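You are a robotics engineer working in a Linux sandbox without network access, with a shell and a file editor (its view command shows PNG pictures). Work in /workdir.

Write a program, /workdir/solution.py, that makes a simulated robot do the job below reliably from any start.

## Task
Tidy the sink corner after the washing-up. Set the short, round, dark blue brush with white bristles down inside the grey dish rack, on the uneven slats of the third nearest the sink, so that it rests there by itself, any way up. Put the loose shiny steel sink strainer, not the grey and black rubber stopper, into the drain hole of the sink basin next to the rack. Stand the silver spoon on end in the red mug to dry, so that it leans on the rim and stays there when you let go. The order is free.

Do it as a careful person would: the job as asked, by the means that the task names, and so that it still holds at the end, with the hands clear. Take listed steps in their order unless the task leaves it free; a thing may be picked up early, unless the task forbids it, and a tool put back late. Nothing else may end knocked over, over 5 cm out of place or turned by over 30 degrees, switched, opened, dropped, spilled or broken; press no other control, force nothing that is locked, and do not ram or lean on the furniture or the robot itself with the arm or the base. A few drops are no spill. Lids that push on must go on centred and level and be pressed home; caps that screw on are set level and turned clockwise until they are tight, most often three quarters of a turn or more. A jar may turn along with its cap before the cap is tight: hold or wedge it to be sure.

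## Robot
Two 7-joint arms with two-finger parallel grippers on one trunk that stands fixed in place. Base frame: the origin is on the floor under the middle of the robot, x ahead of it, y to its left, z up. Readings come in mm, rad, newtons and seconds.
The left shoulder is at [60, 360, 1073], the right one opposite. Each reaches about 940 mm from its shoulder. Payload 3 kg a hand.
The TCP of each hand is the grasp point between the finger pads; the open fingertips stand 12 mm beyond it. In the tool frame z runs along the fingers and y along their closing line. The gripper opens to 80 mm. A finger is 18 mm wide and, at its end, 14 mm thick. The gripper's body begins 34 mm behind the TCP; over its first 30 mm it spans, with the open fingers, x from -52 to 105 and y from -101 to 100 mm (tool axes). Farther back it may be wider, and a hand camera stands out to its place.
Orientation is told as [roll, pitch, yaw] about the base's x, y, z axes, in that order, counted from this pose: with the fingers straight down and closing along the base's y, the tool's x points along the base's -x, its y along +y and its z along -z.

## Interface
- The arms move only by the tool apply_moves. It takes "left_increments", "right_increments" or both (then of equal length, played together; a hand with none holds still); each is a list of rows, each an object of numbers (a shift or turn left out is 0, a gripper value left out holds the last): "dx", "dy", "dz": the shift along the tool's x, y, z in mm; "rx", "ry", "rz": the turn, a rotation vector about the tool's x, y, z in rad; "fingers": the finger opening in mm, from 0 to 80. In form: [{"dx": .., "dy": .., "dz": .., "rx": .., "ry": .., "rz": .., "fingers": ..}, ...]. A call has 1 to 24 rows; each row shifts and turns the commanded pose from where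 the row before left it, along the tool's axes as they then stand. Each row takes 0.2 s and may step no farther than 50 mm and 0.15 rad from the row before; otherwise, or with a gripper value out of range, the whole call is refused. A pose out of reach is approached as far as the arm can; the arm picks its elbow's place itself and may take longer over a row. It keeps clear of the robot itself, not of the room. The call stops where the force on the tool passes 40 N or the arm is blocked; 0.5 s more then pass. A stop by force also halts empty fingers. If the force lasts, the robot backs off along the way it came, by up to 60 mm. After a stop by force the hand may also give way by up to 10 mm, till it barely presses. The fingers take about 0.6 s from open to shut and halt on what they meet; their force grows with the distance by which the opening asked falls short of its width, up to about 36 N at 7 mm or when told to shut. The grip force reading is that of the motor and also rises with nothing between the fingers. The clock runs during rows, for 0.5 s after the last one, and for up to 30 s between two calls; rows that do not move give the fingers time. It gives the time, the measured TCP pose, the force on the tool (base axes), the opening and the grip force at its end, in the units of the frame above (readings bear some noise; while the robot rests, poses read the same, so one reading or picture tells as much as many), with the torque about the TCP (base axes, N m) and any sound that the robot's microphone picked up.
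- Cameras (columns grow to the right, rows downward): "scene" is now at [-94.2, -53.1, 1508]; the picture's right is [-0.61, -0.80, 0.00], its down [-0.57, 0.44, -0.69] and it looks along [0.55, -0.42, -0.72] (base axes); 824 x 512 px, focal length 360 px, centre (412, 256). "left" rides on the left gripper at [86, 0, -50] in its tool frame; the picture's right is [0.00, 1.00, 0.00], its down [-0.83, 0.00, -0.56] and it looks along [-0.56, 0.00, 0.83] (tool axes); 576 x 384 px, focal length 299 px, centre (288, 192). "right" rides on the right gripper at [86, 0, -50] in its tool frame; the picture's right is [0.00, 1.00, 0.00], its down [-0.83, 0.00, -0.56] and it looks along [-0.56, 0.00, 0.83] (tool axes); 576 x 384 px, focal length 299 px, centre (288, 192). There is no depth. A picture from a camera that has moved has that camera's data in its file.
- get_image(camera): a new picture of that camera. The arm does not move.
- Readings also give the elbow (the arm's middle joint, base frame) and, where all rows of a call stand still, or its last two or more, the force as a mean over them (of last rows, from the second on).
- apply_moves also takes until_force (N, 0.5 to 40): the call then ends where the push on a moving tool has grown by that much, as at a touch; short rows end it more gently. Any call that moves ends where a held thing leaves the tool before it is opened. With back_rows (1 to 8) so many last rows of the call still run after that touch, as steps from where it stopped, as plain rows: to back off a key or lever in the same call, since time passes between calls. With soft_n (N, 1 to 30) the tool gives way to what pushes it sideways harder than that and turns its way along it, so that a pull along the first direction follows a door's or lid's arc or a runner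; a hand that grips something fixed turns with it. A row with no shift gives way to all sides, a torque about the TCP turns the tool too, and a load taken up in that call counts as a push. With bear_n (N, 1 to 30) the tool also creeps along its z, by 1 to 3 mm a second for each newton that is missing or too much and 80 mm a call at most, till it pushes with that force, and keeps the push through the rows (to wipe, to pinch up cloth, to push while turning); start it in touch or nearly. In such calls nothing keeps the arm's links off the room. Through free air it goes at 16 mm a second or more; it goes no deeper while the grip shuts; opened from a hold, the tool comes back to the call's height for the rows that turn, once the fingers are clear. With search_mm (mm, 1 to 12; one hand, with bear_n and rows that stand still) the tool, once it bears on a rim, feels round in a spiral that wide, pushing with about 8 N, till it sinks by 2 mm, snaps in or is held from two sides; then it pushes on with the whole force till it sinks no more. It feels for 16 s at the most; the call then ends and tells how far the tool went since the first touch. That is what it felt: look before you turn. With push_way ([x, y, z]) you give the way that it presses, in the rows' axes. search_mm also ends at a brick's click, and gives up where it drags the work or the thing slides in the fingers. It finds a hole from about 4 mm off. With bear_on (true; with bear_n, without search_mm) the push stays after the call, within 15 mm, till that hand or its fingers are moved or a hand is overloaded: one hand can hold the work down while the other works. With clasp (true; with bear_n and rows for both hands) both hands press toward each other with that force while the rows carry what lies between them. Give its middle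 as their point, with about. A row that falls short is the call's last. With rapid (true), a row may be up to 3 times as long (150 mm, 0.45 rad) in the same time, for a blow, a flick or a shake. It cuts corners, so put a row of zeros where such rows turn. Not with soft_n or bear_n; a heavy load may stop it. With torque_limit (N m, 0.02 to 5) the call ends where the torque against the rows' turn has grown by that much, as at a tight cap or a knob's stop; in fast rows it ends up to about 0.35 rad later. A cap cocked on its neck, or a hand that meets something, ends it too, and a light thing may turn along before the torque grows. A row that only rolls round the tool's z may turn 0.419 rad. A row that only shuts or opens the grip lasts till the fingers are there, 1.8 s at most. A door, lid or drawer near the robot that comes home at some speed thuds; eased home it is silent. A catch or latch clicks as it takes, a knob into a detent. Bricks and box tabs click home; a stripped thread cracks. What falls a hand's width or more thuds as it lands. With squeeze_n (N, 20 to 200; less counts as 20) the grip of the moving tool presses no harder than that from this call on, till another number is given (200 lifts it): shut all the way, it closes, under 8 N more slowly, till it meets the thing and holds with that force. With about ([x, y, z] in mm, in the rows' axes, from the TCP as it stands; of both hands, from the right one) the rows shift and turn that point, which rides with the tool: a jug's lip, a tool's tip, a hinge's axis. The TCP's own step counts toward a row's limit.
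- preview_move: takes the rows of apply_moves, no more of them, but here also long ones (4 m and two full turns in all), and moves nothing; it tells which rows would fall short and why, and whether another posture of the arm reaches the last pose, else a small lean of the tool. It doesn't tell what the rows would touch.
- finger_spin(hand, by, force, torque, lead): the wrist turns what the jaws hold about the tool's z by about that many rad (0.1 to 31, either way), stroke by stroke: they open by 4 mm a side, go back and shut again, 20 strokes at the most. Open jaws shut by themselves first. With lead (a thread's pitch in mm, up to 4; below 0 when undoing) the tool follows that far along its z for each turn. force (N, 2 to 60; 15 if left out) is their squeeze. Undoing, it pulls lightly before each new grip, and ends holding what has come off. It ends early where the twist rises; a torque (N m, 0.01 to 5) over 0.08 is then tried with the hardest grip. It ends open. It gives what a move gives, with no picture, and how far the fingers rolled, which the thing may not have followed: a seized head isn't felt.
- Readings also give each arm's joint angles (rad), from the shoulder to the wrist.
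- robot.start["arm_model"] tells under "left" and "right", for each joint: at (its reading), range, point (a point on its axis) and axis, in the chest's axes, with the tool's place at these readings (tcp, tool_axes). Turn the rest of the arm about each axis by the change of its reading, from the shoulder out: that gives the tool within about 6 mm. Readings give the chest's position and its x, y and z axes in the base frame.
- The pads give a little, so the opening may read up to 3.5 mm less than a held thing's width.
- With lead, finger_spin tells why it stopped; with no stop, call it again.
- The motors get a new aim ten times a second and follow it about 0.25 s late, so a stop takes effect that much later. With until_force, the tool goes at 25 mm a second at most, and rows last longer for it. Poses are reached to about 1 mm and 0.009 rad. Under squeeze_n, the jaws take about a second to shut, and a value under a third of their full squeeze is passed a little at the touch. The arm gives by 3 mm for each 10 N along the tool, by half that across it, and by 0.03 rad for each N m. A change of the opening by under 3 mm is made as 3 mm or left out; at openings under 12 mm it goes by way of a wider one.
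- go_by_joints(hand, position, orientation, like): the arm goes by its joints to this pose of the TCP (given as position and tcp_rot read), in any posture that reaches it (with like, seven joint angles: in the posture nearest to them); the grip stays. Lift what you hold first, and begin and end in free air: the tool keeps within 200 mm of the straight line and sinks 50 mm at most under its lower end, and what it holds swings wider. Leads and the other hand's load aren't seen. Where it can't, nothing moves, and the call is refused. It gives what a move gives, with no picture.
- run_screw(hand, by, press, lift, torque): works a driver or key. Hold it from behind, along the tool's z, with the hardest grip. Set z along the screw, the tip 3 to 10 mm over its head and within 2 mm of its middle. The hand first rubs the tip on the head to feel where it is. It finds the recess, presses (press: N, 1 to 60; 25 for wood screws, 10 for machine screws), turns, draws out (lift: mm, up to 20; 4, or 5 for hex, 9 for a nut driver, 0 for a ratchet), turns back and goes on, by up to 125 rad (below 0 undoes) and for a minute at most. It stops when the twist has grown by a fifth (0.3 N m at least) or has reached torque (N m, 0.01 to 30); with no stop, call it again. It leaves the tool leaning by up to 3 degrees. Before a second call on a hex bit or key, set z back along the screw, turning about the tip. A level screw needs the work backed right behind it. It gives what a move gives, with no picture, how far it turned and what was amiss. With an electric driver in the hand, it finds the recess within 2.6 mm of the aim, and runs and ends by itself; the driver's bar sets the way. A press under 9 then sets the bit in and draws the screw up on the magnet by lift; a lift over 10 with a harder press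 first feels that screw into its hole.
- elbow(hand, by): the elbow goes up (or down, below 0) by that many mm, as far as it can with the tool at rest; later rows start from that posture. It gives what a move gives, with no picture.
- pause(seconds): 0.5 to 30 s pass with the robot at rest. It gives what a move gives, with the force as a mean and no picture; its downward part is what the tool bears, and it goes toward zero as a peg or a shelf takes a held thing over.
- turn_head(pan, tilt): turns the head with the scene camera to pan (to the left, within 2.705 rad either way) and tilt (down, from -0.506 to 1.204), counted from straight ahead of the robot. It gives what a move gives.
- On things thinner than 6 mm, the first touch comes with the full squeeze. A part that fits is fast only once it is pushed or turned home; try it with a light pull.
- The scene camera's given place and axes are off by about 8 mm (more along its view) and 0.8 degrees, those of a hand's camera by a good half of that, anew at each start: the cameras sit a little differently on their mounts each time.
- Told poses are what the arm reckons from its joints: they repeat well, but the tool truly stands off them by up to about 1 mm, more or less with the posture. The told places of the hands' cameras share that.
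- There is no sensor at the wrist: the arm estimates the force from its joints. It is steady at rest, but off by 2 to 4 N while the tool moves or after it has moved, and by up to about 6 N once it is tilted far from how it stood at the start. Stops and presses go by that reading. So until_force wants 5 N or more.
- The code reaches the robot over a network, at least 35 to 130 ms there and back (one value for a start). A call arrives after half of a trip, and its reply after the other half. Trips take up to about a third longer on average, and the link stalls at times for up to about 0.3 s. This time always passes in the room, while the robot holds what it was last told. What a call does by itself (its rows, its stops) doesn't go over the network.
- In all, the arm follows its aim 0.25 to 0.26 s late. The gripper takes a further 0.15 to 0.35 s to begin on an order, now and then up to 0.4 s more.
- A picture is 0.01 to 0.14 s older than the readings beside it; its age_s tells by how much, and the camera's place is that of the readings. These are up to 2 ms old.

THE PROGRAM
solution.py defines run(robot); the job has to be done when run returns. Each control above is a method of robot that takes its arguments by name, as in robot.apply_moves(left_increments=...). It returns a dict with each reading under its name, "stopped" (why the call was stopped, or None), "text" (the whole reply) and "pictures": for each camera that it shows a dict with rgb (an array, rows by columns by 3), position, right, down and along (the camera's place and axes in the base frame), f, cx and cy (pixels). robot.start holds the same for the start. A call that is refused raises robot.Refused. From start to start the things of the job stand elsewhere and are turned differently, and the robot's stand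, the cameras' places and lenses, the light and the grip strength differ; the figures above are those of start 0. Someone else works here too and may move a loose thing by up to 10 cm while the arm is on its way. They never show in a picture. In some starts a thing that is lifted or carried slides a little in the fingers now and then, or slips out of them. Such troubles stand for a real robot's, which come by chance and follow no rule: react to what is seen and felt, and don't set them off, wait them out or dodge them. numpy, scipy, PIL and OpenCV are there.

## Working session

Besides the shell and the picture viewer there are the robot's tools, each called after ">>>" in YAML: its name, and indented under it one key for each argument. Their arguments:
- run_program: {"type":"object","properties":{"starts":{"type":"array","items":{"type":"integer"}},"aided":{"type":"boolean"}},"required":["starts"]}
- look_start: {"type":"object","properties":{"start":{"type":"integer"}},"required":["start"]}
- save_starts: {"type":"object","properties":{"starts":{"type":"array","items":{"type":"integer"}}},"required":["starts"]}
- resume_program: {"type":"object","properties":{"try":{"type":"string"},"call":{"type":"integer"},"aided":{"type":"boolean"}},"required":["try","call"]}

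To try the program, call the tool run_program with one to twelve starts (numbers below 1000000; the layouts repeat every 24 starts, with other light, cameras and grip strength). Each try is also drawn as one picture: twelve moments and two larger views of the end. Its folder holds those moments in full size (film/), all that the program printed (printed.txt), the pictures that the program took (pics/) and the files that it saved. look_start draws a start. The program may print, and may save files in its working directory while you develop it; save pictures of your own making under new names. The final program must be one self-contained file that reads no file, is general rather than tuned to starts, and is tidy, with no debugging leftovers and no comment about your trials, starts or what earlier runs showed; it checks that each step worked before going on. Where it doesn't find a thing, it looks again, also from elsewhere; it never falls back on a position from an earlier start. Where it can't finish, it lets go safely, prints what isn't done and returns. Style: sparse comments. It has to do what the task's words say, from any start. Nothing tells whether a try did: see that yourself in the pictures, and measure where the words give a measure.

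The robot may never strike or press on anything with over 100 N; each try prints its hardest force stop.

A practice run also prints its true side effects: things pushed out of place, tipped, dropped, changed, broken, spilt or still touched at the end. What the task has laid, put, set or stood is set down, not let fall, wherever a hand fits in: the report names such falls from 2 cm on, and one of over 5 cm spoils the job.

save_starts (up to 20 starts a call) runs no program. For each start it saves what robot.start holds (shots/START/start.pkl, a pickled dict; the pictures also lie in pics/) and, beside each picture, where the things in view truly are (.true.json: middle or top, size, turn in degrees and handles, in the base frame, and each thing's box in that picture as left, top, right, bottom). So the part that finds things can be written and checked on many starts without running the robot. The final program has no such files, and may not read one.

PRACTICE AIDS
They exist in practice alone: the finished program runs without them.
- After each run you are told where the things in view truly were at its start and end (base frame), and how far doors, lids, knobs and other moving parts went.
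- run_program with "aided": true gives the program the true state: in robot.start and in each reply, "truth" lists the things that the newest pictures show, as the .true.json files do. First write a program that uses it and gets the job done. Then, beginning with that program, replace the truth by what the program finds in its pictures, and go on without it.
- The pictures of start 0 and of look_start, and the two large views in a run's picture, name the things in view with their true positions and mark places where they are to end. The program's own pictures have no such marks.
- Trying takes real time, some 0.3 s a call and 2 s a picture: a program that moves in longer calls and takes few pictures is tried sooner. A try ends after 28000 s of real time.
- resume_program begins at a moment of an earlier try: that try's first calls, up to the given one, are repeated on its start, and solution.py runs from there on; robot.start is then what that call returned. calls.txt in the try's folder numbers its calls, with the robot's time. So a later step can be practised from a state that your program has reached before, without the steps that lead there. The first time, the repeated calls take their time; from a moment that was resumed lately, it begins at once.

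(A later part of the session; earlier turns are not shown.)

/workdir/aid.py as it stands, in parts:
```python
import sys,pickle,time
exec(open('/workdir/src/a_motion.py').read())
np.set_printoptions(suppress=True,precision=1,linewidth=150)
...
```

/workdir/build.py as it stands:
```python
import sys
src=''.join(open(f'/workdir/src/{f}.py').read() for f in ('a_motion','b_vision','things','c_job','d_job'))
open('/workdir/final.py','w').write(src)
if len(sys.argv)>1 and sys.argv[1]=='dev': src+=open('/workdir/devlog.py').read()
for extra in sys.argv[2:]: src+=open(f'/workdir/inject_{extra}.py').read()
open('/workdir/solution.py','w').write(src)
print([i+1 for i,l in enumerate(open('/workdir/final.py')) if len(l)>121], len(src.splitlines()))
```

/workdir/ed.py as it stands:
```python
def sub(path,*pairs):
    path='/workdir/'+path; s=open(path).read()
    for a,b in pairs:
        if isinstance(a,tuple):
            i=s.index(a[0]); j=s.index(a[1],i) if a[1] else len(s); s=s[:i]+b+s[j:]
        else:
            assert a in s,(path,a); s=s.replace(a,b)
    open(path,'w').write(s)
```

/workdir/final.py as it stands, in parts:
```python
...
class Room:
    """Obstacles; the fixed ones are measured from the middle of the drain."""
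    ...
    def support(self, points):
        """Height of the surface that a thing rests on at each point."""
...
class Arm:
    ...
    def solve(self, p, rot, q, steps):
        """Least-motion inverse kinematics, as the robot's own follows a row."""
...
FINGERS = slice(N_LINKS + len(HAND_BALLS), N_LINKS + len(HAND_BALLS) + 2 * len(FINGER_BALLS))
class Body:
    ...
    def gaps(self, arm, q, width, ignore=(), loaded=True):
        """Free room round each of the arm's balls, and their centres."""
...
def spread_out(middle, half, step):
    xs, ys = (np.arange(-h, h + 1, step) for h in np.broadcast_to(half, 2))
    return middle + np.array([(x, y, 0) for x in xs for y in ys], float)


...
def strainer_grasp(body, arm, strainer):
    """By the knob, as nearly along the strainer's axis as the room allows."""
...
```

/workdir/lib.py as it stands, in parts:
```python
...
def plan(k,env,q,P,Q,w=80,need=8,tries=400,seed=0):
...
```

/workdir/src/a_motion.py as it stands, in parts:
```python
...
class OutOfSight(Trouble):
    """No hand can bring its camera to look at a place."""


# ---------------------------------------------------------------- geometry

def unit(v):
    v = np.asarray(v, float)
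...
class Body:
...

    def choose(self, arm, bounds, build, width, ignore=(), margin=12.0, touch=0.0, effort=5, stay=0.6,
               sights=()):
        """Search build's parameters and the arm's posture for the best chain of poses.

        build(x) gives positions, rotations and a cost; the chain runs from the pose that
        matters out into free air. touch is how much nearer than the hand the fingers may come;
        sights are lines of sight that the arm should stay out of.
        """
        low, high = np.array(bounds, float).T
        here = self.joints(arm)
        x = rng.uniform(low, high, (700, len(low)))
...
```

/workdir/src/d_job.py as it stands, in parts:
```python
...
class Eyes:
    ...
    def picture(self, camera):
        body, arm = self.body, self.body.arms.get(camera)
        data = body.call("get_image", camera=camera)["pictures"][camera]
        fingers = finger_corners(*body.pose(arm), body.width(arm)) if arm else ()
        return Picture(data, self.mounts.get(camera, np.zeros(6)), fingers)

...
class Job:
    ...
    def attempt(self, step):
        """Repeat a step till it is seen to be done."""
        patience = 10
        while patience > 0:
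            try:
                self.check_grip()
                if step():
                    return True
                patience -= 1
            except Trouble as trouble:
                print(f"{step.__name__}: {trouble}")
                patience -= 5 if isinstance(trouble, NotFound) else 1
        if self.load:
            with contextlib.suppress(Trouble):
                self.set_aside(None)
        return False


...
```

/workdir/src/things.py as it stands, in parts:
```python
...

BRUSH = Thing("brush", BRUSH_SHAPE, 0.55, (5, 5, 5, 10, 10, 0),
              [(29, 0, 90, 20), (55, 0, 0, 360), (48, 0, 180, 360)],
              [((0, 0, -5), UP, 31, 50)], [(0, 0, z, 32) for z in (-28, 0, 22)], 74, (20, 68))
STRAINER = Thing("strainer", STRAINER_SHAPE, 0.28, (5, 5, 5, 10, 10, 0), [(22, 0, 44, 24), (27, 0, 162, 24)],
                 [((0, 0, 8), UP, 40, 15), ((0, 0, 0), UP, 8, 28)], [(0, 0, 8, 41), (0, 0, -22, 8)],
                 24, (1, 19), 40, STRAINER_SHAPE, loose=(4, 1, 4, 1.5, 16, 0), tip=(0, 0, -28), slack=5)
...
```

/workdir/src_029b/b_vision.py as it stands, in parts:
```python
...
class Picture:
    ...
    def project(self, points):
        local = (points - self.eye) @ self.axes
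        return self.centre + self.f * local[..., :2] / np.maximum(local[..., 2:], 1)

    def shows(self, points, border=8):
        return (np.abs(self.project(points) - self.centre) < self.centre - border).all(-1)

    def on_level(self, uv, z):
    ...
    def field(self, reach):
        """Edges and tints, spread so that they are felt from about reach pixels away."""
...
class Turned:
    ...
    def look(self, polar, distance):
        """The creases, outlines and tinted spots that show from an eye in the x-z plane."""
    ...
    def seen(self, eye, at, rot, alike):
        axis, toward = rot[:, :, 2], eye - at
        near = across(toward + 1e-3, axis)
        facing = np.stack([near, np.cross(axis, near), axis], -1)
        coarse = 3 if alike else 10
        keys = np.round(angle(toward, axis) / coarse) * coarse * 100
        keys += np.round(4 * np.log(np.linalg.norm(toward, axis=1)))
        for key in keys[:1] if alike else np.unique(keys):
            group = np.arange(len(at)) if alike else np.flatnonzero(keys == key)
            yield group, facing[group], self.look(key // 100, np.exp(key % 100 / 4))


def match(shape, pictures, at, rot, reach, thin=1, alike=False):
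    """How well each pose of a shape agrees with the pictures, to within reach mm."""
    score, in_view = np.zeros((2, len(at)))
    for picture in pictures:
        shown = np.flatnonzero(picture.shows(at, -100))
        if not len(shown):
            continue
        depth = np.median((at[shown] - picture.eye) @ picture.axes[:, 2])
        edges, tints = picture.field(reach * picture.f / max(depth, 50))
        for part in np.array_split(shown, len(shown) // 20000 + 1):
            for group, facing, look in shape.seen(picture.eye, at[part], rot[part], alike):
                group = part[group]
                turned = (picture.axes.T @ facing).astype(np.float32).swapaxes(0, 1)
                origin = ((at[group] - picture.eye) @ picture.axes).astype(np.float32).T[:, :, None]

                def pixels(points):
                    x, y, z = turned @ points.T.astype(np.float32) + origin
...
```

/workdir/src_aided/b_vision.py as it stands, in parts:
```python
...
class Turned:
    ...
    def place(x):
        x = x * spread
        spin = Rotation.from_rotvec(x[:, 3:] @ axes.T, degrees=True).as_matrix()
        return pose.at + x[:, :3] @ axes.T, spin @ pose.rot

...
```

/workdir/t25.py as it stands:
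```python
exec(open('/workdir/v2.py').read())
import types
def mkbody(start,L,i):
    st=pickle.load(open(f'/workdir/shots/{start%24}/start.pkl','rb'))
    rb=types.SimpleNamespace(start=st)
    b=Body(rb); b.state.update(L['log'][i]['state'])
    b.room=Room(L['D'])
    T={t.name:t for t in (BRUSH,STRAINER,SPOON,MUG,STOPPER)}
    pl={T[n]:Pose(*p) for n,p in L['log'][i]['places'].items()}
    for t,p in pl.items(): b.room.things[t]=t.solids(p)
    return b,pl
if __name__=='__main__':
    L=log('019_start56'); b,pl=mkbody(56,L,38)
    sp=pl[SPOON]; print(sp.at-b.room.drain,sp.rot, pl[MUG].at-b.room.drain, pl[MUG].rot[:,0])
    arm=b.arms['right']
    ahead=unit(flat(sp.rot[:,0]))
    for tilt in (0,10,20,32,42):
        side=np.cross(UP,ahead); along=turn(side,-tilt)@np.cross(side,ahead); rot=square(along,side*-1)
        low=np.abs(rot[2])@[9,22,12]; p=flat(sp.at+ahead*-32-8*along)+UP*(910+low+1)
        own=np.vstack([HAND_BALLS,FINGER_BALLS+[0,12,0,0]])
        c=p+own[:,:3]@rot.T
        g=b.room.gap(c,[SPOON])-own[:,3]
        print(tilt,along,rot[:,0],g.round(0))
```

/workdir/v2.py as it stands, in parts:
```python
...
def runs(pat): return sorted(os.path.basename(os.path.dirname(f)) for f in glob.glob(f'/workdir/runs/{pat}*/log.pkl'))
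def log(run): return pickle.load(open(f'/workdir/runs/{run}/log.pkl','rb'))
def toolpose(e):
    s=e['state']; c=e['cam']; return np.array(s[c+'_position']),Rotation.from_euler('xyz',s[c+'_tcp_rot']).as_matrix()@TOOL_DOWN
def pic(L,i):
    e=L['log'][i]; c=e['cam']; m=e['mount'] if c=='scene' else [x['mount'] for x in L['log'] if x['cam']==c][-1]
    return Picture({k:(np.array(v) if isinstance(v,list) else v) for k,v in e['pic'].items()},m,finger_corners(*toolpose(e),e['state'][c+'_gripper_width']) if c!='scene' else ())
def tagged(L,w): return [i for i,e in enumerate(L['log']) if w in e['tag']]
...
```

```bash
cd /workdir && ls runs/033_start100 && cat > t54.py <<'E'
exec(open('t25.py').read().split("if __name__")[0])
L=log('033_start102'); n=len(L['log']); P=[pic(L,n-2),pic(L,n-1)]; room=Room(L['D'])
g=L['log'][-1]['places']['strainer'][0]; pl=spread_out(g,114,6); pl[:,2]=room.support(pl)+22
print('nearest hypothesis to an eye',[np.linalg.norm(pl-p.eye,axis=1).min() for p in P])
for run,s in (('033_start100',100),('033_start110',110),('033_start101',101)):
    L=log(run); i=tagged(L,'confirm')[2]; b,pl=mkbody(s,L,i-1); arm=b.arms['right']
    for k in range(8):
        t=time.time(); p=strainer_grasp(b,arm,pl[STRAINER])
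        if not p: print(None); continue
        q,_=arm.solve(p.poses[0][0][None],p.poses[0][1][None],p.q[None],10); gp,c=b.gaps(arm,q,24,[STRAINER]); gp[:,FINGERS]+=12
        print(run,p.x,round(p.cost,1),round(p.gap,1),q[0],'ball',gp.argmin(),c[0,gp.argmin()]-b.room.drain,f'{time.time()-t:.1f}s')
E
python t54.py
```

```text
calls.txt
dev.txt
film
film.png
log.pkl
pics
printed.txt
solution.py
nearest hypothesis to an eye [np.float64(51.379443295805906), np.float64(21.685796282598346)]
033_start100 [-76.   52.    0.1   0.1   0.2   0.9] 51.8 8.1 [ 0.4  1.3 -0.8  0.6  0.   1.   0.5] ball 13 [ 110.6   55.8 1086.8] 0.5s
033_start100 [-74.6  56.1   0.    0.2  -0.    0.2] 47.1 8.6 [ 0.5  1.5 -1.3  0.6  0.7  1.   0.3] ball 13 [ 109.6   56.2 1084.3] 0.7s
033_start100 [-75.3  58.    0.5  -0.1  -0.3   0.3] 49.2 8.7 [ 0.5  1.5 -1.5  0.7  0.9  1.   0.2] ball 13 [ 106.6   56.4 1080. ] 0.7s
033_start100 [-74.8  55.1   0.1  -0.9   0.4   0.9] 47.9 8.5 [ 0.5  1.4 -1.2  0.6  0.5  1.   0.4] ball 13 [ 109.9   56.1 1085. ] 0.7s
033_start100 [-74.2  57.4   0.   -0.4   0.6   0.5] 46.3 8.6 [ 0.5  1.5 -1.5  0.6  0.9  1.   0.3] ball 13 [ 109.7   56.1 1084.4] 0.6s
033_start100 [-74.6  57.5   0.3  -1.   -0.2  -0.1] 47.4 8.6 [ 0.5  1.5 -1.5  0.7  0.9  1.   0.3] ball 13 [ 108.7   56.2 1082.9] 0.7s
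033_start100 [-75.8  53.    0.1   0.1  -0.1  -0.2] 50.2 8.4 [ 0.4  1.4 -1.   0.6  0.2  1.   0.5] ball 13 [ 109.7   56.1 1085. ] 0.6s
033_start100 [-74.5  58.2   0.1   0.2   0.6  -0.1] 47.3 8.4 [ 0.5  1.6 -1.6  0.7  1.   1.   0.2] ball 13 [ 108.5   56.  1082.9] 0.7s
033_start110 [-69.9  58.2   0.1  -0.7   0.4   0.9] 35.7 9.0 [ 0.3  1.3 -0.9  0.6  0.3  0.9  0.3] ball 13 [ 119.    53.6 1095.2] 0.6s
033_start110 [-70.3  59.8   0.3  -0.9  -0.5   0.1] 36.3 10.1 [ 0.3  1.4 -1.1  0.7  0.5  0.9  0.2] ball 13 [ 117.5   55.3 1092.1] 0.7s
033_start110 [-70.2  60.9   0.4  -1.    0.6   0. ] 36.1 9.3 [ 0.4  1.4 -1.1  0.7  0.6  0.9  0.1] ball 13 [ 117.3   54.5 1092.5] 0.6s
033_start110 [-69.7  61.2   0.2  -0.6  -0.4   0.4] 35.2 9.4 [ 0.3  1.4 -1.2  0.6  0.7  1.   0.1] ball 13 [ 118.4   54.1 1093.9] 0.6s
033_start110 [-70.8  55.3   0.   -0.9  -0.3   0. ] 37.5 9.8 [ 0.2  1.3 -0.7  0.6 -0.1  0.9  0.4] ball 13 [ 119.2   54.5 1095.2] 0.6s
033_start110 [-71.3  54.    0.3  -0.6  -0.8   0.8] 43.6 9.7 [ 0.2  1.3 -0.5  0.6 -0.2  0.9  0.5] ball 13 [ 119.2   54.4 1095.5] 0.6s
033_start110 [-72.9  52.    0.6  -0.4   0.3   0.3] 44.0 8.9 [ 0.1  1.2 -0.4  0.7 -0.5  0.9  0.6] ball 13 [ 117.8   54.2 1094.6] 0.6s
033_start110 [-69.6  61.5   0.1  -1.    0.    0.3] 35.1 9.3 [ 0.3  1.4 -1.2  0.6  0.7  1.   0.1] ball 13 [ 118.5   54.  1094.1] 0.6s
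033_start101 [-56.3  71.9   0.3  -0.4  -0.2   0.1] 12.9 16.9 [ 0.5  1.5 -1.5  0.8  1.2  1.3 -0.1] ball 36 [ 306.   -28.5 1030.7] 0.7s
033_start101 [-55.3  73.7   0.1  -0.2   0.3   0.7] 11.5 16.1 [ 0.4  1.2 -1.   0.8  0.7  1.2 -0.1] ball 36 [ 306.9  -29.6 1030.2] 0.7s
033_start101 [-54.6  73.4   0.1  -0.1   0.2  -0.4] 10.6 11.6 [ 0.2  1.1 -0.4  0.8  0.   1.1  0.1] ball 13 [ 157.1   13.2 1148. ] 0.7s
033_start101 [-56.   65.6   0.   -0.   -0.5  -0.5] 12.6 16.2 [ 0.5  1.4 -1.3  0.8  0.9  1.3  0. ] ball 36 [ 306.8  -26.2 1029.7] 0.7s
033_start101 [-55.1  75.    0.4  -0.8   0.9  -0.4] 11.3 11.7 [ 0.3  1.1 -0.6  0.8  0.3  1.1  0. ] ball 13 [ 155.4   16.  1146.2] 0.7s
033_start101 [-55.6  76.1   0.6  -0.7   0.7  -0.5] 11.9 9.9 [ 0.3  1.1 -0.6  0.8  0.3  1.1 -0. ] ball 13 [ 153.7   15.4 1145.5] 0.7s
033_start101 [-55.9  64.1   0.   -1.    1.    0.5] 12.6 16.0 [-0.1  1.1  0.3  0.7 -0.7  1.3  0.5] ball 36 [ 307.   -25.7 1029.4] 0.7s
033_start101 [-55.   72.3   0.1  -0.3   0.6   0.9] 11.0 15.0 [ 0.3  1.1 -0.6  0.8  0.2  1.1  0.1] ball 13 [ 156.4   21.5 1144.9] 0.7s
```

```bash
cd /workdir && python - <<'E'
from ed import sub
sub('src/b_vision.py',("""        return (np.abs(self.project(points) - self.centre) < self.centre - border).all(-1)
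""","""        ahead = (points - self.eye) @ self.axes[:, 2] > 70
        return ahead & (np.abs(self.project(points) - self.centre) < self.centre - border).all(-1)
"""),("picture.field(reach * picture.f / max(depth, 50))","picture.field(reach * picture.f / depth)"))
sub('src/a_motion.py',("""    def choose(self, arm, bounds, build, width, ignore=(), margin=12.0, touch=0.0, effort=5, stay=0.6,
               sights=()):
""",'''    def choose(self, *problem, **options):
        """The best plan of up to three searches, or None."""
        plans = []
        while len(plans) < 3 and not any(plan and plan.cost < 25 for plan in plans):
            plans.append(self.evolve(*problem, **options))
        return min(filter(None, plans), key=lambda plan: plan.cost, default=None)

    def evolve(self, arm, bounds, build, width, ignore=(), margin=12.0, touch=0.0, effort=5, stay=0.6,
               sights=()):
'''),
("""    \"\"\"No hand can bring its camera to look at a place.\"\"\"

""","""    \"\"\"No hand can bring its camera to look at a place.\"\"\"


MISHAPS = (Trouble, ValueError, cv2.error)

"""))
sub('src/things.py',("""(5, 5, 5, 10, 10, 0), [(22, 0, 44, 24), (27, 0, 162, 24)],
""","""(5, 5, 5, 10, 10, 0),
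                 [(23, 0, 45, 24), (9, 0, 17, 40), (27, 0, 162, 40), (29, 0, 180, 360)],
"""))
sub('src/d_job.py',("""            except Trouble as trouble:
                print(f"{step""","""            except MISHAPS as trouble:
                print(f"{step"""),("""    except Trouble as trouble:
        print(trouble)""","""    except MISHAPS as trouble:
        print(trouble)"""))
E
grep -n "shows(" src/*.py; python - <<'E'
import pickle,numpy as np
exec(open('/workdir/t25.py').read().split("if __name__")[0])
# depth of held things from the hand camera
for run in runs('029')[:4]:
    L=log(run)
    for i in tagged(L,'check_load'):
        e=L['log'][i]; P=pic(L,i); p,R=toolpose(e); at=p+R@e['load'][1][0]; print(e['load'][0],round((at-P.eye)@P.axes[:,2]),end='; ')
E
```

```text
src/b_vision.py:38:    def shows(self, points, border=8):
src/b_vision.py:112:        maps.append((np.clip(blur(grey, 1) - blur(grey, 5), -0.08, 0.08), picture.shows(grid, 30)))
src/b_vision.py:258:        shown = np.flatnonzero(picture.shows(at, -100))
strainer 80; strainer 80; strainer 80; strainer 104; strainer 105; strainer 104; spoon 93; spoon 93; spoon 93; strainer 89; strainer 91; strainer 90; strainer 108; strainer 108; strainer 108; spoon 95; spoon 95; spoon 95; strainer 86; strainer 109; strainer 109; strainer 109; spoon 93; spoon 93; spoon 92; strainer 89; strainer 90; strainer 90; strainer 108; strainer 108; strainer 108; spoon 96; spoon 96; spoon 96; spoon 97; 
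```

```bash
cd /workdir && python - <<'E'
from ed import sub
sub('src/b_vision.py',("""        ahead = (points - self.eye) @ self.axes[:, 2] > 70
        return ahead & (np.abs""","""        return (np.abs"""),("picture.field(reach * picture.f / depth)","picture.field(reach * picture.f / max(depth, 50))"),
("np.round(4 * np.log(np.linalg.norm(toward, axis=1)))","np.round(4 * np.log(np.maximum(np.linalg.norm(toward, axis=1), 70)))"))
E
cat > t55.py <<'E'
exec(open('t25.py').read().split("if __name__")[0])
for name in ('BRUSH','STRAINER','MUG','STOPPER'):
    S=globals()[name+'_SHAPE']; m=(1e9,1e9)
    for pol in list(range(0,181,3))+list(range(0,181,10)):
        for k in range(17,32):
            l=S.look(float(pol),np.exp(k/4)); m=(min(m[0],len(l.points)),min(m[1],len(l.spots))); assert np.isfinite(l.weights).all() and np.isfinite(l.tints).all()
    print(name,m)
E
python t55.py; python build.py dev
```

```text
BRUSH (70, 0)
STRAINER (110, 0)
MUG (41, 0)
STOPPER (60, 0)
[] 1757
```

>>> run_program:
  starts: [103,104,109,110,124,120,121,122,123,125,126,127]
  aided: true

```text
start 103: the program ran to its end; ended at 338 s after 197 calls; force stops 0; side effects: none; picture: runs/034_start103/film.png
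truly, at the start (base frame, mm): palm brush middle [767.0, -302.0, 958.0], turned -6.0 degrees; dish rack top [619.0, 14.0, 941.0], turned -90.0 degrees; basket strainer middle [771.0, -395.0, 951.0], turned -89.0 degrees; basket drain hole top [509.0, -349.0, 728.0], turned -90.0 degrees; spoon middle [286.0, 234.0, 919.0], turned -23.0 degrees; pull-down spray head middle [586.0, -369.0, 1147.0], slid to -0.0 (shut 0.0, open 75.0); spray button middle [590.0, -385.0, 1134.0], slid to -0.0 (shut 0.0, open 2.0); tap spout middle [691.0, -471.0, 1252.0], turned to -45.1 degrees (shut -45.0, open 48.0); dish rack middle [639.0, 114.0, 979.0], turned -90.0 degrees; tap lever middle [699.0, -621.0, 990.0], turned to -0.0 degrees (shut 0.0, open 42.0); mug middle [310.0, 39.0, 957.0], turned -53.0 degrees; tap heat knob middle [752.0, -616.0, 991.0], turned to -0.0 degrees (shut 0.0, open 90.0); ribbed drip mat middle [731.0, -552.0, 923.0], turned -90.0 degrees; brush soap button middle [772.0, -254.0, 957.0], slid to -0.0 (shut 0.0, open 6.0); rack cutlery cup middle [812.0, -8.0, 969.0], turned -90.0 degrees; disposer stopper middle [742.0, -176.0, 930.0], turned -90.0 degrees
truly, at the end (base frame, mm): palm brush middle [597.0, 11.0, 970.0], turned 1.0 degrees; basket strainer middle [509.0, -348.0, 735.0], turned -3.0 degrees; basket drain hole top [509.0, -349.0, 728.0], turned -90.0 degrees; spoon middle [286.0, 30.0, 993.0], turned 60.0 degrees; tea towel middle [431.0, 425.0, 913.0], its own corners [[305.0, 515.0, 911.0], [303.0, 509.0, 913.0], [313.0, 510.0, 914.0], [314.0, 513.0, 916.0]], 26% lying open; pull-down spray head middle [586.0, -369.0, 1147.0], slid to -0.0 (shut 0.0, open 75.0); tap spout middle [691.0, -471.0, 1252.0], turned to -45.1 degrees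 (shut -45.0, open 48.0)
truly, parts that move: pull-down spray head slides from 0 (shut) to 75 (open) mm: -0 at the start, -0 to -0 on the way, -0 at the end; spray button slides from 0 (shut) to 2 (open) mm: -0 at the start, -0 to -0 on the way, -0 at the end; tap spout turns from -45 (shut) to 48 (open) degrees: -45.1 at the start, -45.1 to -45.1 on the way, -45.1 at the end; tap lever turns from 0 (shut) to 42 (open) degrees: -0 at the start, -0 to -0 on the way, -0 at the end; tap heat knob turns from 0 (shut) to 90 (open) degrees: -0 at the start, -0 to -0 on the way, -0 at the end; brush soap button slides from 0 (shut) to 6 (open) mm: -0 at the start, -0 to -0 on the way, -0 at the end; left sink cupboard door turns from 0 (shut) to 108 (open) degrees: 0 at the start, 0 to 0 on the way, 0 at the end; pan cupboard door turns from 0 (shut) to 108 (open) degrees: 0 at the start, 0 to 0 on the way, 0 at the end
Done.

start 104: the program ran to its end; ended at 332 s after 204 calls; force stops 0; side effects: none; picture: runs/034_start104/film.png
truly, at the start (base frame, mm): palm brush middle [767.0, -502.0, 958.0], turned -6.0 degrees; dish rack top [619.0, -186.0, 941.0], turned -90.0 degrees; basket strainer middle [771.0, -595.0, 951.0], turned -89.0 degrees; basket drain hole top [508.0, -549.0, 728.0], turned -90.0 degrees; spoon middle [328.0, -80.0, 919.0], turned 21.0 degrees; dish rack middle [639.0, -86.0, 979.0], turned -90.0 degrees; pull-down spray head middle [586.0, -569.0, 1147.0], slid to -0.0 (shut 0.0, open 75.0); mug middle [310.0, -247.0, 957.0], turned 102.0 degrees; tea towel middle [431.0, 225.0, 913.0], its own corners [[305.0, 315.0, 911.0], [303.0, 309.0, 913.0], [313.0, 310.0, 914.0], [314.0, 313.0, 916.0]], 26% lying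 open; rack cutlery cup middle [812.0, -208.0, 969.0], turned -90.0 degrees
truly, at the end (base frame, mm): palm brush middle [602.0, -187.0, 970.0], turned 0.0 degrees; dish rack top [619.0, -186.0, 941.0], turned -90.0 degrees; basket strainer middle [509.0, -548.0, 735.0], turned -46.0 degrees; basket drain hole top [508.0, -549.0, 728.0], turned -90.0 degrees; spoon middle [296.0, -244.0, 993.0], turned -51.0 degrees; red mug top [314.0, -264.0, 917.0], turned 102.0 degrees; pull-down spray head middle [586.0, -569.0, 1147.0], slid to -0.0 (shut 0.0, open 75.0); tap spout middle [691.0, -671.0, 1252.0], turned to -45.1 degrees (shut -45.0, open 48.0); mug middle [310.0, -247.0, 957.0], turned 102.0 degrees
truly, parts that move: pull-down spray head slides from 0 (shut) to 75 (open) mm: -0 at the start, -0 to -0 on the way, -0 at the end; tap spout turns from -45 (shut) to 48 (open) degrees: -45.1 at the start, -45.1 to -45.1 on the way, -45.1 at the end; brush soap button slides from 0 (shut) to 6 (open) mm: -0 at the start, -0 to -0 on the way, -0 at the end; tap lever turns from 0 (shut) to 42 (open) degrees: -0 at the start, -0 to -0 on the way, -0 at the end; tap heat knob turns from 0 (shut) to 90 (open) degrees: -0 at the start, -0 to -0 on the way, -0 at the end; left sink cupboard door turns from 0 (shut) to 108 (open) degrees: 0 at the start, 0 to 0 on the way, 0 at the end; spray button slides from 0 (shut) to 2 (open) mm: -0 at the start, -0 to -0 on the way, -0 at the end; pan cupboard door turns from 0 (shut) to 108 (open) degrees: 0 at the start, 0 to 0 on the way, 0 at the end
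Done.

start 109: the program ran to its end; ended at 357 s after 231 calls; force stops 0; side effects: none; picture: runs/034_start109/film.png
truly, at the start (base frame, mm): palm brush middle [767.0, -551.0, 958.0], turned -6.0 degrees; dish rack top [619.0, -236.0, 941.0], turned -90.0 degrees; basket strainer middle [771.0, -645.0, 951.0], turned -89.0 degrees; basket drain hole top [509.0, -599.0, 728.0], turned -90.0 degrees; spoon middle [301.0, -6.0, 919.0], turned 38.0 degrees; mug middle [293.0, -266.0, 957.0], turned -66.0 degrees; dish rack middle [639.0, -135.0, 979.0], turned -90.0 degrees; tea towel middle [431.0, 175.0, 913.0], its own corners [[305.0, 265.0, 911.0], [303.0, 259.0, 913.0], [313.0, 260.0, 914.0], [314.0, 263.0, 916.0]], 26% lying open; rack cutlery cup middle [812.0, -258.0, 969.0], turned -90.0 degrees; disposer stopper middle [742.0, -426.0, 930.0], turned -90.0 degrees
truly, at the end (base frame, mm): palm brush middle [609.0, -236.0, 971.0], turned 2.0 degrees; dish rack top [619.0, -236.0, 941.0], turned -90.0 degrees; basket strainer middle [509.0, -597.0, 735.0], turned -26.0 degrees; basket drain hole top [509.0, -599.0, 728.0], turned -90.0 degrees; spoon middle [298.0, -274.0, 992.0], turned 119.0 degrees; pull-down spray head middle [586.0, -619.0, 1147.0], slid to -0.0 (shut 0.0, open 75.0); mug middle [293.0, -266.0, 957.0], turned -66.0 degrees; tap spout middle [691.0, -721.0, 1252.0], turned to -45.1 degrees (shut -45.0, open 48.0)
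truly, parts that move: pull-down spray head slides from 0 (shut) to 75 (open) mm: -0 at the start, -0 to -0 on the way, -0 at the end; tap spout turns from -45 (shut) to 48 (open) degrees: -45.1 at the start, -45.1 to -45.1 on the way, -45.1 at the end; brush soap button slides from 0 (shut) to 6 (open) mm: -0 at the start, -0 to -0 on the way, -0 at the end; tap lever turns from 0 (shut) to 42 (open) degrees: -0 at the start, -0 to -0 on the way, -0 at the end; tap heat knob turns from 0 (shut) to 90 (open) degrees: -0 at the start, -0 to -0 on the way, -0 at the end; left sink cupboard door turns from 0 (shut) to 108 (open) degrees: 0 at the start, 0 to 0 on the way, 0 at the end; pan cupboard door turns from 0 (shut) to 108 (open) degrees: 0 at the start, 0 to 0 on the way, 0 at the end
Done.

start 110: the program ran to its end; ended at 358 s after 224 calls; force stops 0; side effects: none; picture: runs/034_start110/film.png
truly, at the start (base frame, mm): palm brush middle [917.0, -351.0, 958.0], turned -6.0 degrees; dish rack top [769.0, -36.0, 941.0], turned -90.0 degrees; basket strainer middle [921.0, -445.0, 951.0], turned -89.0 degrees; basket drain hole top [659.0, -399.0, 728.0], turned -90.0 degrees; spoon middle [418.0, 243.0, 919.0], turned -93.0 degrees; pull-down spray head middle [736.0, -419.0, 1147.0], slid to -0.0 (shut 0.0, open 75.0); tap spout middle [841.0, -521.0, 1252.0], turned to -45.1 degrees (shut -45.0, open 48.0); dish rack middle [789.0, 65.0, 979.0], turned -90.0 degrees; mug middle [436.0, -52.0, 957.0], turned -87.0 degrees; tea towel middle [581.0, 375.0, 913.0], its own corners [[455.0, 465.0, 911.0], [453.0, 459.0, 913.0], [463.0, 460.0, 914.0], [464.0, 463.0, 916.0]], 26% lying open
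truly, at the end (base frame, mm): palm brush middle [776.0, -37.0, 971.0], turned 0.0 degrees; dish rack top [769.0, -36.0, 941.0], turned -90.0 degrees; basket strainer middle [658.0, -401.0, 735.0], turned -74.0 degrees; basket drain hole top [659.0, -399.0, 728.0], turned -90.0 degrees; spoon middle [450.0, -56.0, 992.0], turned 125.0 degrees
truly, parts that move: pull-down spray head slides from 0 (shut) to 75 (open) mm: -0 at the start, -0 to -0 on the way, -0 at the end; tap spout turns from -45 (shut) to 48 (open) degrees: -45.1 at the start, -45.1 to -45.1 on the way, -45.1 at the end; brush soap button slides from 0 (shut) to 6 (open) mm: -0 at the start, -0 to -0 on the way, -0 at the end; tap lever turns from 0 (shut) to 42 (open) degrees: -0 at the start, -0 to -0 on the way, -0 at the end; tap heat knob turns from 0 (shut) to 90 (open) degrees: -0 at the start, -0 to -0 on the way, -0 at the end; left sink cupboard door turns from 0 (shut) to 108 (open) degrees: 0 at the start, 0 to 0 on the way, 0 at the end; pan cupboard door turns from 0 (shut) to 108 (open) degrees: 0 at the start, 0 to 0 on the way, 0 at the end
Done.

start 124: the program ran to its end; ended at 414 s after 249 calls; force stops 0; side effects: none; picture: runs/034_start124/film.png
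truly, at the start (base frame, mm): palm brush middle [917.0, -251.0, 958.0], turned -6.0 degrees; dish rack top [769.0, 64.0, 941.0], turned -90.0 degrees; basket strainer middle [921.0, -345.0, 951.0], turned -89.0 degrees; basket drain hole top [659.0, -299.0, 728.0], turned -90.0 degrees; spoon middle [484.0, 241.0, 919.0], turned 117.0 degrees; pull-down spray head middle [736.0, -319.0, 1147.0], slid to -0.0 (shut 0.0, open 75.0); dish rack middle [789.0, 165.0, 979.0], turned -90.0 degrees; mug middle [413.0, 7.0, 957.0], turned -68.0 degrees; tea towel middle [581.0, 475.0, 913.0], its own corners [[455.0, 565.0, 911.0], [453.0, 559.0, 913.0], [463.0, 560.0, 914.0], [464.0, 563.0, 916.0]], 26% lying open; tap spout middle [841.0, -421.0, 1252.0], turned to -45.1 degrees (shut -45.0, open 48.0)
truly, at the end (base frame, mm): palm brush middle [756.0, 62.0, 971.0], turned 7.0 degrees; dish rack top [769.0, 64.0, 941.0], turned -90.0 degrees; basket strainer middle [659.0, -299.0, 735.0], turned -28.0 degrees; basket drain hole top [659.0, -299.0, 728.0], turned -90.0 degrees; spoon middle [436.0, 33.0, 996.0], turned -165.0 degrees; tea towel middle [581.0, 475.0, 913.0], its own corners [[455.0, 565.0, 911.0], [453.0, 559.0, 913.0], [463.0, 560.0, 914.0], [464.0, 563.0, 916.0]], 26% lying open
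truly, parts that move: pull-down spray head slides from 0 (shut) to 75 (open) mm: -0 at the start, -0 to -0 on the way, -0 at the end; tap spout turns from -45 (shut) to 48 (open) degrees: -45.1 at the start, -45.1 to -45.1 on the way, -45.1 at the end; brush soap button slides from 0 (shut) to 6 (open) mm: -0 at the start, -0 to -0 on the way, -0 at the end; tap lever turns from 0 (shut) to 42 (open) degrees: -0 at the start, -0 to -0 on the way, -0 at the end; tap heat knob turns from 0 (shut) to 90 (open) degrees: -0 at the start, -0 to -0 on the way, -0 at the end; left sink cupboard door turns from 0 (shut) to 108 (open) degrees: 0 at the start, 0 to 0 on the way, 0 at the end; pan cupboard door turns from 0 (shut) to 108 (open) degrees: 0 at the start, 0 to 0 on the way, 0 at the end
spoon: the spoon is not where it was
spoon: the spoon has twisted between the fingers
Done.

start 120: the program ran to its end; ended at 312 s after 195 calls; force stops 0; side effects: none; picture: runs/034_start120/film.png
truly, at the start (base frame, mm): palm brush middle [817.0, -502.0, 958.0], turned -6.0 degrees; dish rack top [669.0, -186.0, 941.0], turned -90.0 degrees; basket strainer middle [821.0, -595.0, 951.0], turned -89.0 degrees; basket drain hole top [558.0, -549.0, 728.0], turned -90.0 degrees; spoon middle [381.0, -22.0, 919.0], turned -10.0 degrees; mug middle [392.0, -168.0, 957.0], turned 80.0 degrees; pull-down spray head middle [636.0, -569.0, 1147.0], slid to -0.0 (shut 0.0, open 75.0); tea towel middle [481.0, 225.0, 913.0], its own corners [[355.0, 315.0, 911.0], [353.0, 309.0, 913.0], [363.0, 310.0, 914.0], [364.0, 313.0, 916.0]], 26% lying open; dish rack middle [689.0, -86.0, 979.0], turned -90.0 degrees
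truly, at the end (base frame, mm): palm brush middle [648.0, -187.0, 971.0], turned 1.0 degrees; dish rack top [669.0, -186.0, 941.0], turned -90.0 degrees; basket strainer middle [559.0, -547.0, 735.0], turned -17.0 degrees; basket drain hole top [558.0, -549.0, 728.0], turned -90.0 degrees; spoon middle [395.0, -160.0, 993.0], turned -100.0 degrees; pull-down spray head middle [636.0, -569.0, 1147.0], slid to -0.0 (shut 0.0, open 75.0)
truly, parts that move: pull-down spray head slides from 0 (shut) to 75 (open) mm: -0 at the start, -0 to -0 on the way, -0 at the end; tap spout turns from -45 (shut) to 48 (open) degrees: -45.1 at the start, -45.1 to -45.1 on the way, -45.1 at the end; brush soap button slides from 0 (shut) to 6 (open) mm: -0 at the start, -0 to -0 on the way, -0 at the end; tap lever turns from 0 (shut) to 42 (open) degrees: -0 at the start, -0 to -0 on the way, -0 at the end; tap heat knob turns from 0 (shut) to 90 (open) degrees: -0 at the start, -0 to -0 on the way, -0 at the end; left sink cupboard door turns from 0 (shut) to 108 (open) degrees: 0 at the start, 0 to 0 on the way, 0 at the end; pan cupboard door turns from 0 (shut) to 108 (open) degrees: 0 at the start, 0 to 0 on the way, 0 at the end
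Done.

start 121: the program ran to its end; ended at 296 s after 188 calls; force stops 0; side effects: none; picture: runs/034_start121/film.png
truly, at the start (base frame, mm): palm brush middle [767.0, -451.0, 958.0], turned -6.0 degrees; dish rack top [619.0, -136.0, 941.0], turned -90.0 degrees; basket strainer middle [771.0, -545.0, 951.0], turned -89.0 degrees; basket drain hole top [509.0, -499.0, 728.0], turned -90.0 degrees; spoon middle [293.0, 5.0, 919.0], turned 10.0 degrees; red mug top [347.0, -158.0, 917.0], turned 114.0 degrees; dish rack middle [639.0, -35.0, 979.0], turned -90.0 degrees; pull-down spray head middle [586.0, -519.0, 1147.0], slid to -0.0 (shut 0.0, open 75.0); mug middle [340.0, -142.0, 957.0], turned 114.0 degrees; tea towel middle [431.0, 275.0, 913.0], its own corners [[305.0, 365.0, 911.0], [303.0, 359.0, 913.0], [313.0, 360.0, 914.0], [314.0, 363.0, 916.0]], 26% lying open; tap spout middle [691.0, -621.0, 1252.0], turned to -45.1 degrees (shut -45.0, open 48.0); rack cutlery cup middle [812.0, -158.0, 969.0], turned -90.0 degrees
truly, at the end (base frame, mm): palm brush middle [609.0, -137.0, 971.0], turned 1.0 degrees; dish rack top [619.0, -136.0, 941.0], turned -90.0 degrees; basket strainer middle [508.0, -499.0, 735.0], turned -44.0 degrees; basket drain hole top [509.0, -499.0, 728.0], turned -90.0 degrees; spoon middle [341.0, -132.0, 993.0], turned -77.0 degrees; pull-down spray head middle [586.0, -519.0, 1147.0], slid to -0.0 (shut 0.0, open 75.0); tap spout middle [691.0, -621.0, 1252.0], turned to -45.1 degrees (shut -45.0, open 48.0)
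truly, parts that move: pull-down spray head slides from 0 (shut) to 75 (open) mm: -0 at the start, -0 to -0 on the way, -0 at the end; tap spout turns from -45 (shut) to 48 (open) degrees: -45.1 at the start, -45.1 to -45.1 on the way, -45.1 at the end; brush soap button slides from 0 (shut) to 6 (open) mm: -0 at the start, -0 to -0 on the way, -0 at the end; tap lever turns from 0 (shut) to 42 (open) degrees: -0 at the start, -0 to -0 on the way, -0 at the end; tap heat knob turns from 0 (shut) to 90 (open) degrees: -0 at the start, -0 to -0 on the way, -0 at the end; left sink cupboard door turns from 0 (shut) to 108 (open) degrees: 0 at the start, 0 to 0 on the way, 0 at the end; pan cupboard door turns from 0 (shut) to 108 (open) degrees: 0 at the start, 0 to 0 on the way, 0 at the end
Done.

start 122: the program ran to its end; ended at 339 s after 213 calls; force stops 0; side effects: none; picture: runs/034_start122/film.png
truly, at the start (base frame, mm): palm brush middle [817.0, -152.0, 958.0], turned -6.0 degrees; dish rack top [669.0, 164.0, 941.0], turned -90.0 degrees; basket strainer middle [821.0, -245.0, 951.0], turned -89.0 degrees; basket drain hole top [559.0, -199.0, 728.0], turned -90.0 degrees; spoon middle [369.0, 368.0, 919.0], turned -160.0 degrees; pull-down spray head middle [636.0, -219.0, 1147.0], slid to -0.0 (shut 0.0, open 75.0); tap spout middle [741.0, -321.0, 1252.0], turned to -45.1 degrees (shut -45.0, open 48.0); dish rack middle [689.0, 264.0, 979.0], turned -90.0 degrees; mug middle [350.0, 107.0, 957.0], turned 72.0 degrees; rack cutlery cup middle [862.0, 142.0, 969.0], turned -90.0 degrees; brush soap button middle [822.0, -104.0, 957.0], slid to -0.0 (shut 0.0, open 6.0); tap lever middle [749.0, -471.0, 990.0], turned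 to -0.0 degrees (shut 0.0, open 42.0)
truly, at the end (base frame, mm): palm brush middle [649.0, 158.0, 971.0], turned 13.0 degrees; basket strainer middle [559.0, -199.0, 735.0], turned -17.0 degrees; basket drain hole top [559.0, -199.0, 728.0], turned -90.0 degrees; spoon middle [370.0, 97.0, 992.0], turned -166.0 degrees; red mug top [344.0, 90.0, 917.0], turned 72.0 degrees; tea towel middle [481.0, 575.0, 913.0], its own corners [[355.0, 665.0, 911.0], [353.0, 659.0, 913.0], [363.0, 660.0, 914.0], [364.0, 663.0, 916.0]], 26% lying open
truly, parts that move: pull-down spray head slides from 0 (shut) to 75 (open) mm: -0 at the start, -0 to -0 on the way, -0 at the end; tap spout turns from -45 (shut) to 48 (open) degrees: -45.1 at the start, -45.1 to -45.1 on the way, -45.1 at the end; brush soap button slides from 0 (shut) to 6 (open) mm: -0 at the start, -0 to -0 on the way, -0 at the end; tap lever turns from 0 (shut) to 42 (open) degrees: -0 at the start, -0 to -0 on the way, -0 at the end; tap heat knob turns from 0 (shut) to 90 (open) degrees: -0 at the start, -0 to -0 on the way, -0 at the end; left sink cupboard door turns from 0 (shut) to 108 (open) degrees: 0 at the start, 0 to 0 on the way, 0 at the end; pan cupboard door turns from 0 (shut) to 108 (open) degrees: 0 at the start, 0 to 0 on the way, 0 at the end
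Done.

start 123: the program ran to its end; ended at 736 s after 438 calls; force stops 1, the hardest at 40 N; side effects: none; picture: runs/034_start123/film.png
truly, at the start (base frame, mm): palm brush middle [767.0, -551.0, 958.0], turned -6.0 degrees; dish rack top [619.0, -236.0, 941.0], turned -90.0 degrees; basket strainer middle [771.0, -645.0, 951.0], turned -89.0 degrees; basket drain hole top [509.0, -599.0, 728.0], turned -90.0 degrees; spoon middle [337.0, -28.0, 919.0], turned -174.0 degrees; pull-down spray head middle [586.0, -619.0, 1147.0], slid to -0.0 (shut 0.0, open 75.0); tap spout middle [691.0, -721.0, 1252.0], turned to -45.1 degrees (shut -45.0, open 48.0); dish rack middle [639.0, -135.0, 979.0], turned -90.0 degrees; tea towel middle [431.0, 175.0, 913.0], its own corners [[305.0, 265.0, 911.0], [303.0, 259.0, 913.0], [313.0, 260.0, 914.0], [314.0, 263.0, 916.0]], 26% lying open; mug middle [249.0, -244.0, 957.0], turned 84.0 degrees; brush soap button middle [772.0, -504.0, 957.0], slid to -0.0 (shut 0.0, open 6.0); disposer stopper middle [742.0, -426.0, 930.0], turned -90.0 degrees; rack cutlery cup middle [812.0, -258.0, 969.0], turned -90.0 degrees
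truly, at the end (base frame, mm): palm brush middle [599.0, -239.0, 971.0], turned -1.0 degrees; dish rack top [628.0, -243.0, 941.0], turned -91.0 degrees; basket strainer middle [510.0, -599.0, 735.0], turned -39.0 degrees; basket drain hole top [509.0, -599.0, 728.0], turned -90.0 degrees; spoon middle [390.0, -12.0, 920.0], turned -114.0 degrees; pull-down spray head middle [586.0, -619.0, 1147.0], slid to -0.0 (shut 0.0, open 75.0); mug middle [249.0, -244.0, 957.0], turned 84.0 degrees
truly, parts that move: pull-down spray head slides from 0 (shut) to 75 (open) mm: -0 at the start, -0 to -0 on the way, -0 at the end; tap spout turns from -45 (shut) to 48 (open) degrees: -45.1 at the start, -45.1 to -45.1 on the way, -45.1 at the end; brush soap button slides from 0 (shut) to 6 (open) mm: -0 at the start, -0 to -0 on the way, -0 at the end; tap lever turns from 0 (shut) to 42 (open) degrees: -0 at the start, -0 to -0 on the way, -0 at the end; tap heat knob turns from 0 (shut) to 90 (open) degrees: -0 at the start, -0 to -0 on the way, -0 at the end; left sink cupboard door turns from 0 (shut) to 108 (open) degrees: 0 at the start, 0 to 0 on the way, 0 at the end; pan cupboard door turns from 0 (shut) to 108 (open) degrees: 0 at the start, 0 to 0 on the way, 0 at the end
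spoon: the spoon is not where it was
spoon: stopped (right hand): the held thing left the tool; the commanded pose is now the measured one
spoon: the spoon has slipped out of the fingers
spoon: the spoon has slipped out of the fingers
spoon: the hand met something on its way to the spoon
spoon: the fingers missed the spoon
spoon: the fingers missed the spoon
spoon: the fingers missed the spoon
spoon: the fingers missed the spoon
spoon: the fingers missed the spoon
Not done: the spoon is not in the mug.

start 125: the program ran to its end; ended at 338 s after 207 calls; force stops 0; side effects: none; picture: runs/034_start125/film.png
truly, at the start (base frame, mm): palm brush middle [867.0, -301.0, 958.0], turned -6.0 degrees; dish rack top [719.0, 14.0, 941.0], turned -90.0 degrees; basket strainer middle [871.0, -395.0, 951.0], turned -89.0 degrees; basket drain hole top [609.0, -349.0, 728.0], turned -90.0 degrees; spoon middle [400.0, 268.0, 919.0], turned -168.0 degrees; dish rack middle [739.0, 115.0, 979.0], turned -90.0 degrees; mug middle [386.0, 45.0, 957.0], turned 66.0 degrees; tea towel middle [531.0, 425.0, 913.0], its own corners [[405.0, 515.0, 911.0], [403.0, 509.0, 913.0], [413.0, 510.0, 914.0], [414.0, 513.0, 916.0]], 26% lying open; rack cutlery cup middle [912.0, -8.0, 969.0], turned -90.0 degrees
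truly, at the end (base frame, mm): palm brush middle [691.0, 14.0, 971.0], turned 3.0 degrees; basket strainer middle [609.0, -350.0, 735.0], turned -162.0 degrees; basket drain hole top [609.0, -349.0, 728.0], turned -90.0 degrees; spoon middle [404.0, 21.0, 992.0], turned 162.0 degrees; tea towel middle [531.0, 425.0, 913.0], its own corners [[405.0, 515.0, 911.0], [403.0, 509.0, 913.0], [413.0, 510.0, 914.0], [414.0, 513.0, 916.0]], 26% lying open
truly, parts that move: pull-down spray head slides from 0 (shut) to 75 (open) mm: -0 at the start, -0 to -0 on the way, -0 at the end; tap spout turns from -45 (shut) to 48 (open) degrees: -45.1 at the start, -45.1 to -45.1 on the way, -45.1 at the end; tap lever turns from 0 (shut) to 42 (open) degrees: -0 at the start, -0 to -0 on the way, -0 at the end; brush soap button slides from 0 (shut) to 6 (open) mm: -0 at the start, -0 to -0 on the way, -0 at the end; tap heat knob turns from 0 (shut) to 90 (open) degrees: -0 at the start, -0 to -0 on the way, -0 at the end; spray button slides from 0 (shut) to 2 (open) mm: -0 at the start, -0 to -0 on the way, -0 at the end; left sink cupboard door turns from 0 (shut) to 108 (open) degrees: 0 at the start, 0 to 0 on the way, 0 at the end; pan cupboard door turns from 0 (shut) to 108 (open) degrees: 0 at the start, 0 to 0 on the way, 0 at the end
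spoon: the spoon has slipped out of the fingers
Done.

start 126: the program ran to its end; ended at 318 s after 198 calls; force stops 0; side effects: none; picture: runs/034_start126/film.png
truly, at the start (base frame, mm): palm brush middle [767.0, -451.0, 958.0], turned -6.0 degrees; dish rack top [619.0, -136.0, 941.0], turned -90.0 degrees; basket strainer middle [771.0, -545.0, 951.0], turned -89.0 degrees; basket drain hole top [509.0, -499.0, 728.0], turned -90.0 degrees; spoon middle [273.0, 51.0, 919.0], turned -103.0 degrees; pull-down spray head middle [586.0, -519.0, 1147.0], slid to -0.0 (shut 0.0, open 75.0); dish rack middle [639.0, -35.0, 979.0], turned -90.0 degrees; mug middle [339.0, -123.0, 957.0], turned -23.0 degrees; tap spout middle [691.0, -621.0, 1252.0], turned to -45.1 degrees (shut -45.0, open 48.0); rack cutlery cup middle [812.0, -158.0, 969.0], turned -90.0 degrees; tea towel middle [431.0, 275.0, 913.0], its own corners [[305.0, 365.0, 911.0], [303.0, 359.0, 913.0], [313.0, 360.0, 914.0], [314.0, 363.0, 916.0]], 26% lying open
truly, at the end (base frame, mm): palm brush middle [602.0, -139.0, 970.0], turned 0.0 degrees; dish rack top [619.0, -136.0, 941.0], turned -90.0 degrees; basket strainer middle [507.0, -500.0, 735.0], turned -90.0 degrees; basket drain hole top [509.0, -499.0, 728.0], turned -90.0 degrees; spoon middle [342.0, -135.0, 992.0], turned 135.0 degrees; pull-down spray head middle [586.0, -519.0, 1147.0], slid to -0.0 (shut 0.0, open 75.0); tap spout middle [691.0, -621.0, 1252.0], turned to -45.1 degrees (shut -45.0, open 48.0)
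truly, parts that move: pull-down spray head slides from 0 (shut) to 75 (open) mm: -0 at the start, -0 to -0 on the way, -0 at the end; tap spout turns from -45 (shut) to 48 (open) degrees: -45.1 at the start, -45.1 to -45.1 on the way, -45.1 at the end; brush soap button slides from 0 (shut) to 6 (open) mm: -0 at the start, -0 to -0 on the way, -0 at the end; tap lever turns from 0 (shut) to 42 (open) degrees: -0 at the start, -0 to -0 on the way, -0 at the end; tap heat knob turns from 0 (shut) to 90 (open) degrees: -0 at the start, -0 to -0 on the way, -0 at the end; left sink cupboard door turns from 0 (shut) to 108 (open) degrees: 0 at the start, 0 to 0 on the way, 0 at the end; pan cupboard door turns from 0 (shut) to 108 (open) degrees: 0 at the start, 0 to 0 on the way, 0 at the end
Done.

start 127: the program ran to its end; ended at 361 s after 205 calls; force stops 0; side effects: none; picture: runs/034_start127/film.png
truly, at the start (base frame, mm): palm brush middle [767.0, -302.0, 958.0], turned -6.0 degrees; dish rack top [619.0, 14.0, 941.0], turned -90.0 degrees; basket strainer middle [771.0, -395.0, 951.0], turned -89.0 degrees; basket drain hole top [509.0, -349.0, 728.0], turned -90.0 degrees; spoon middle [286.0, 234.0, 919.0], turned -23.0 degrees; pull-down spray head middle [586.0, -369.0, 1147.0], slid to -0.0 (shut 0.0, open 75.0); spray button middle [590.0, -385.0, 1134.0], slid to -0.0 (shut 0.0, open 2.0); tap spout middle [691.0, -471.0, 1252.0], turned to -45.1 degrees (shut -45.0, open 48.0); dish rack middle [639.0, 114.0, 979.0], turned -90.0 degrees; mug middle [310.0, 39.0, 957.0], turned -53.0 degrees; rack cutlery cup middle [812.0, -8.0, 969.0], turned -90.0 degrees; brush soap button middle [772.0, -254.0, 957.0], slid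 to -0.0 (shut 0.0, open 6.0); tap lever middle [699.0, -621.0, 990.0], turned to -0.0 degrees (shut 0.0, open 42.0); disposer stopper middle [742.0, -176.0, 930.0], turned -90.0 degrees
truly, at the end (base frame, mm): palm brush middle [596.0, 12.0, 971.0], turned 0.0 degrees; basket strainer middle [508.0, -349.0, 735.0], turned -34.0 degrees; basket drain hole top [509.0, -349.0, 728.0], turned -90.0 degrees; spoon middle [287.0, 29.0, 993.0], turned 65.0 degrees; tea towel middle [431.0, 425.0, 913.0], its own corners [[305.0, 515.0, 911.0], [303.0, 509.0, 913.0], [313.0, 510.0, 914.0], [314.0, 513.0, 916.0]], 26% lying open; pull-down spray head middle [586.0, -369.0, 1147.0], slid to -0.0 (shut 0.0, open 75.0); tap spout middle [691.0, -471.0, 1252.0], turned to -45.1 degrees (shut -45.0, open 48.0)
truly, parts that move: pull-down spray head slides from 0 (shut) to 75 (open) mm: -0 at the start, -0 to -0 on the way, -0 at the end; spray button slides from 0 (shut) to 2 (open) mm: -0 at the start, -0 to -0 on the way, -0 at the end; tap spout turns from -45 (shut) to 48 (open) degrees: -45.1 at the start, -45.1 to -45.1 on the way, -45.1 at the end; brush soap button slides from 0 (shut) to 6 (open) mm: -0 at the start, -0 to -0 on the way, -0 at the end; tap lever turns from 0 (shut) to 42 (open) degrees: -0 at the start, -0 to -0 on the way, -0 at the end; tap heat knob turns from 0 (shut) to 90 (open) degrees: -0 at the start, -0 to -0 on the way, -0 at the end; left sink cupboard door turns from 0 (shut) to 108 (open) degrees: 0 at the start, 0 to 0 on the way, 0 at the end; pan cupboard door turns from 0 (shut) to 108 (open) degrees: 0 at the start, 0 to 0 on the way, 0 at the end
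Done.
```

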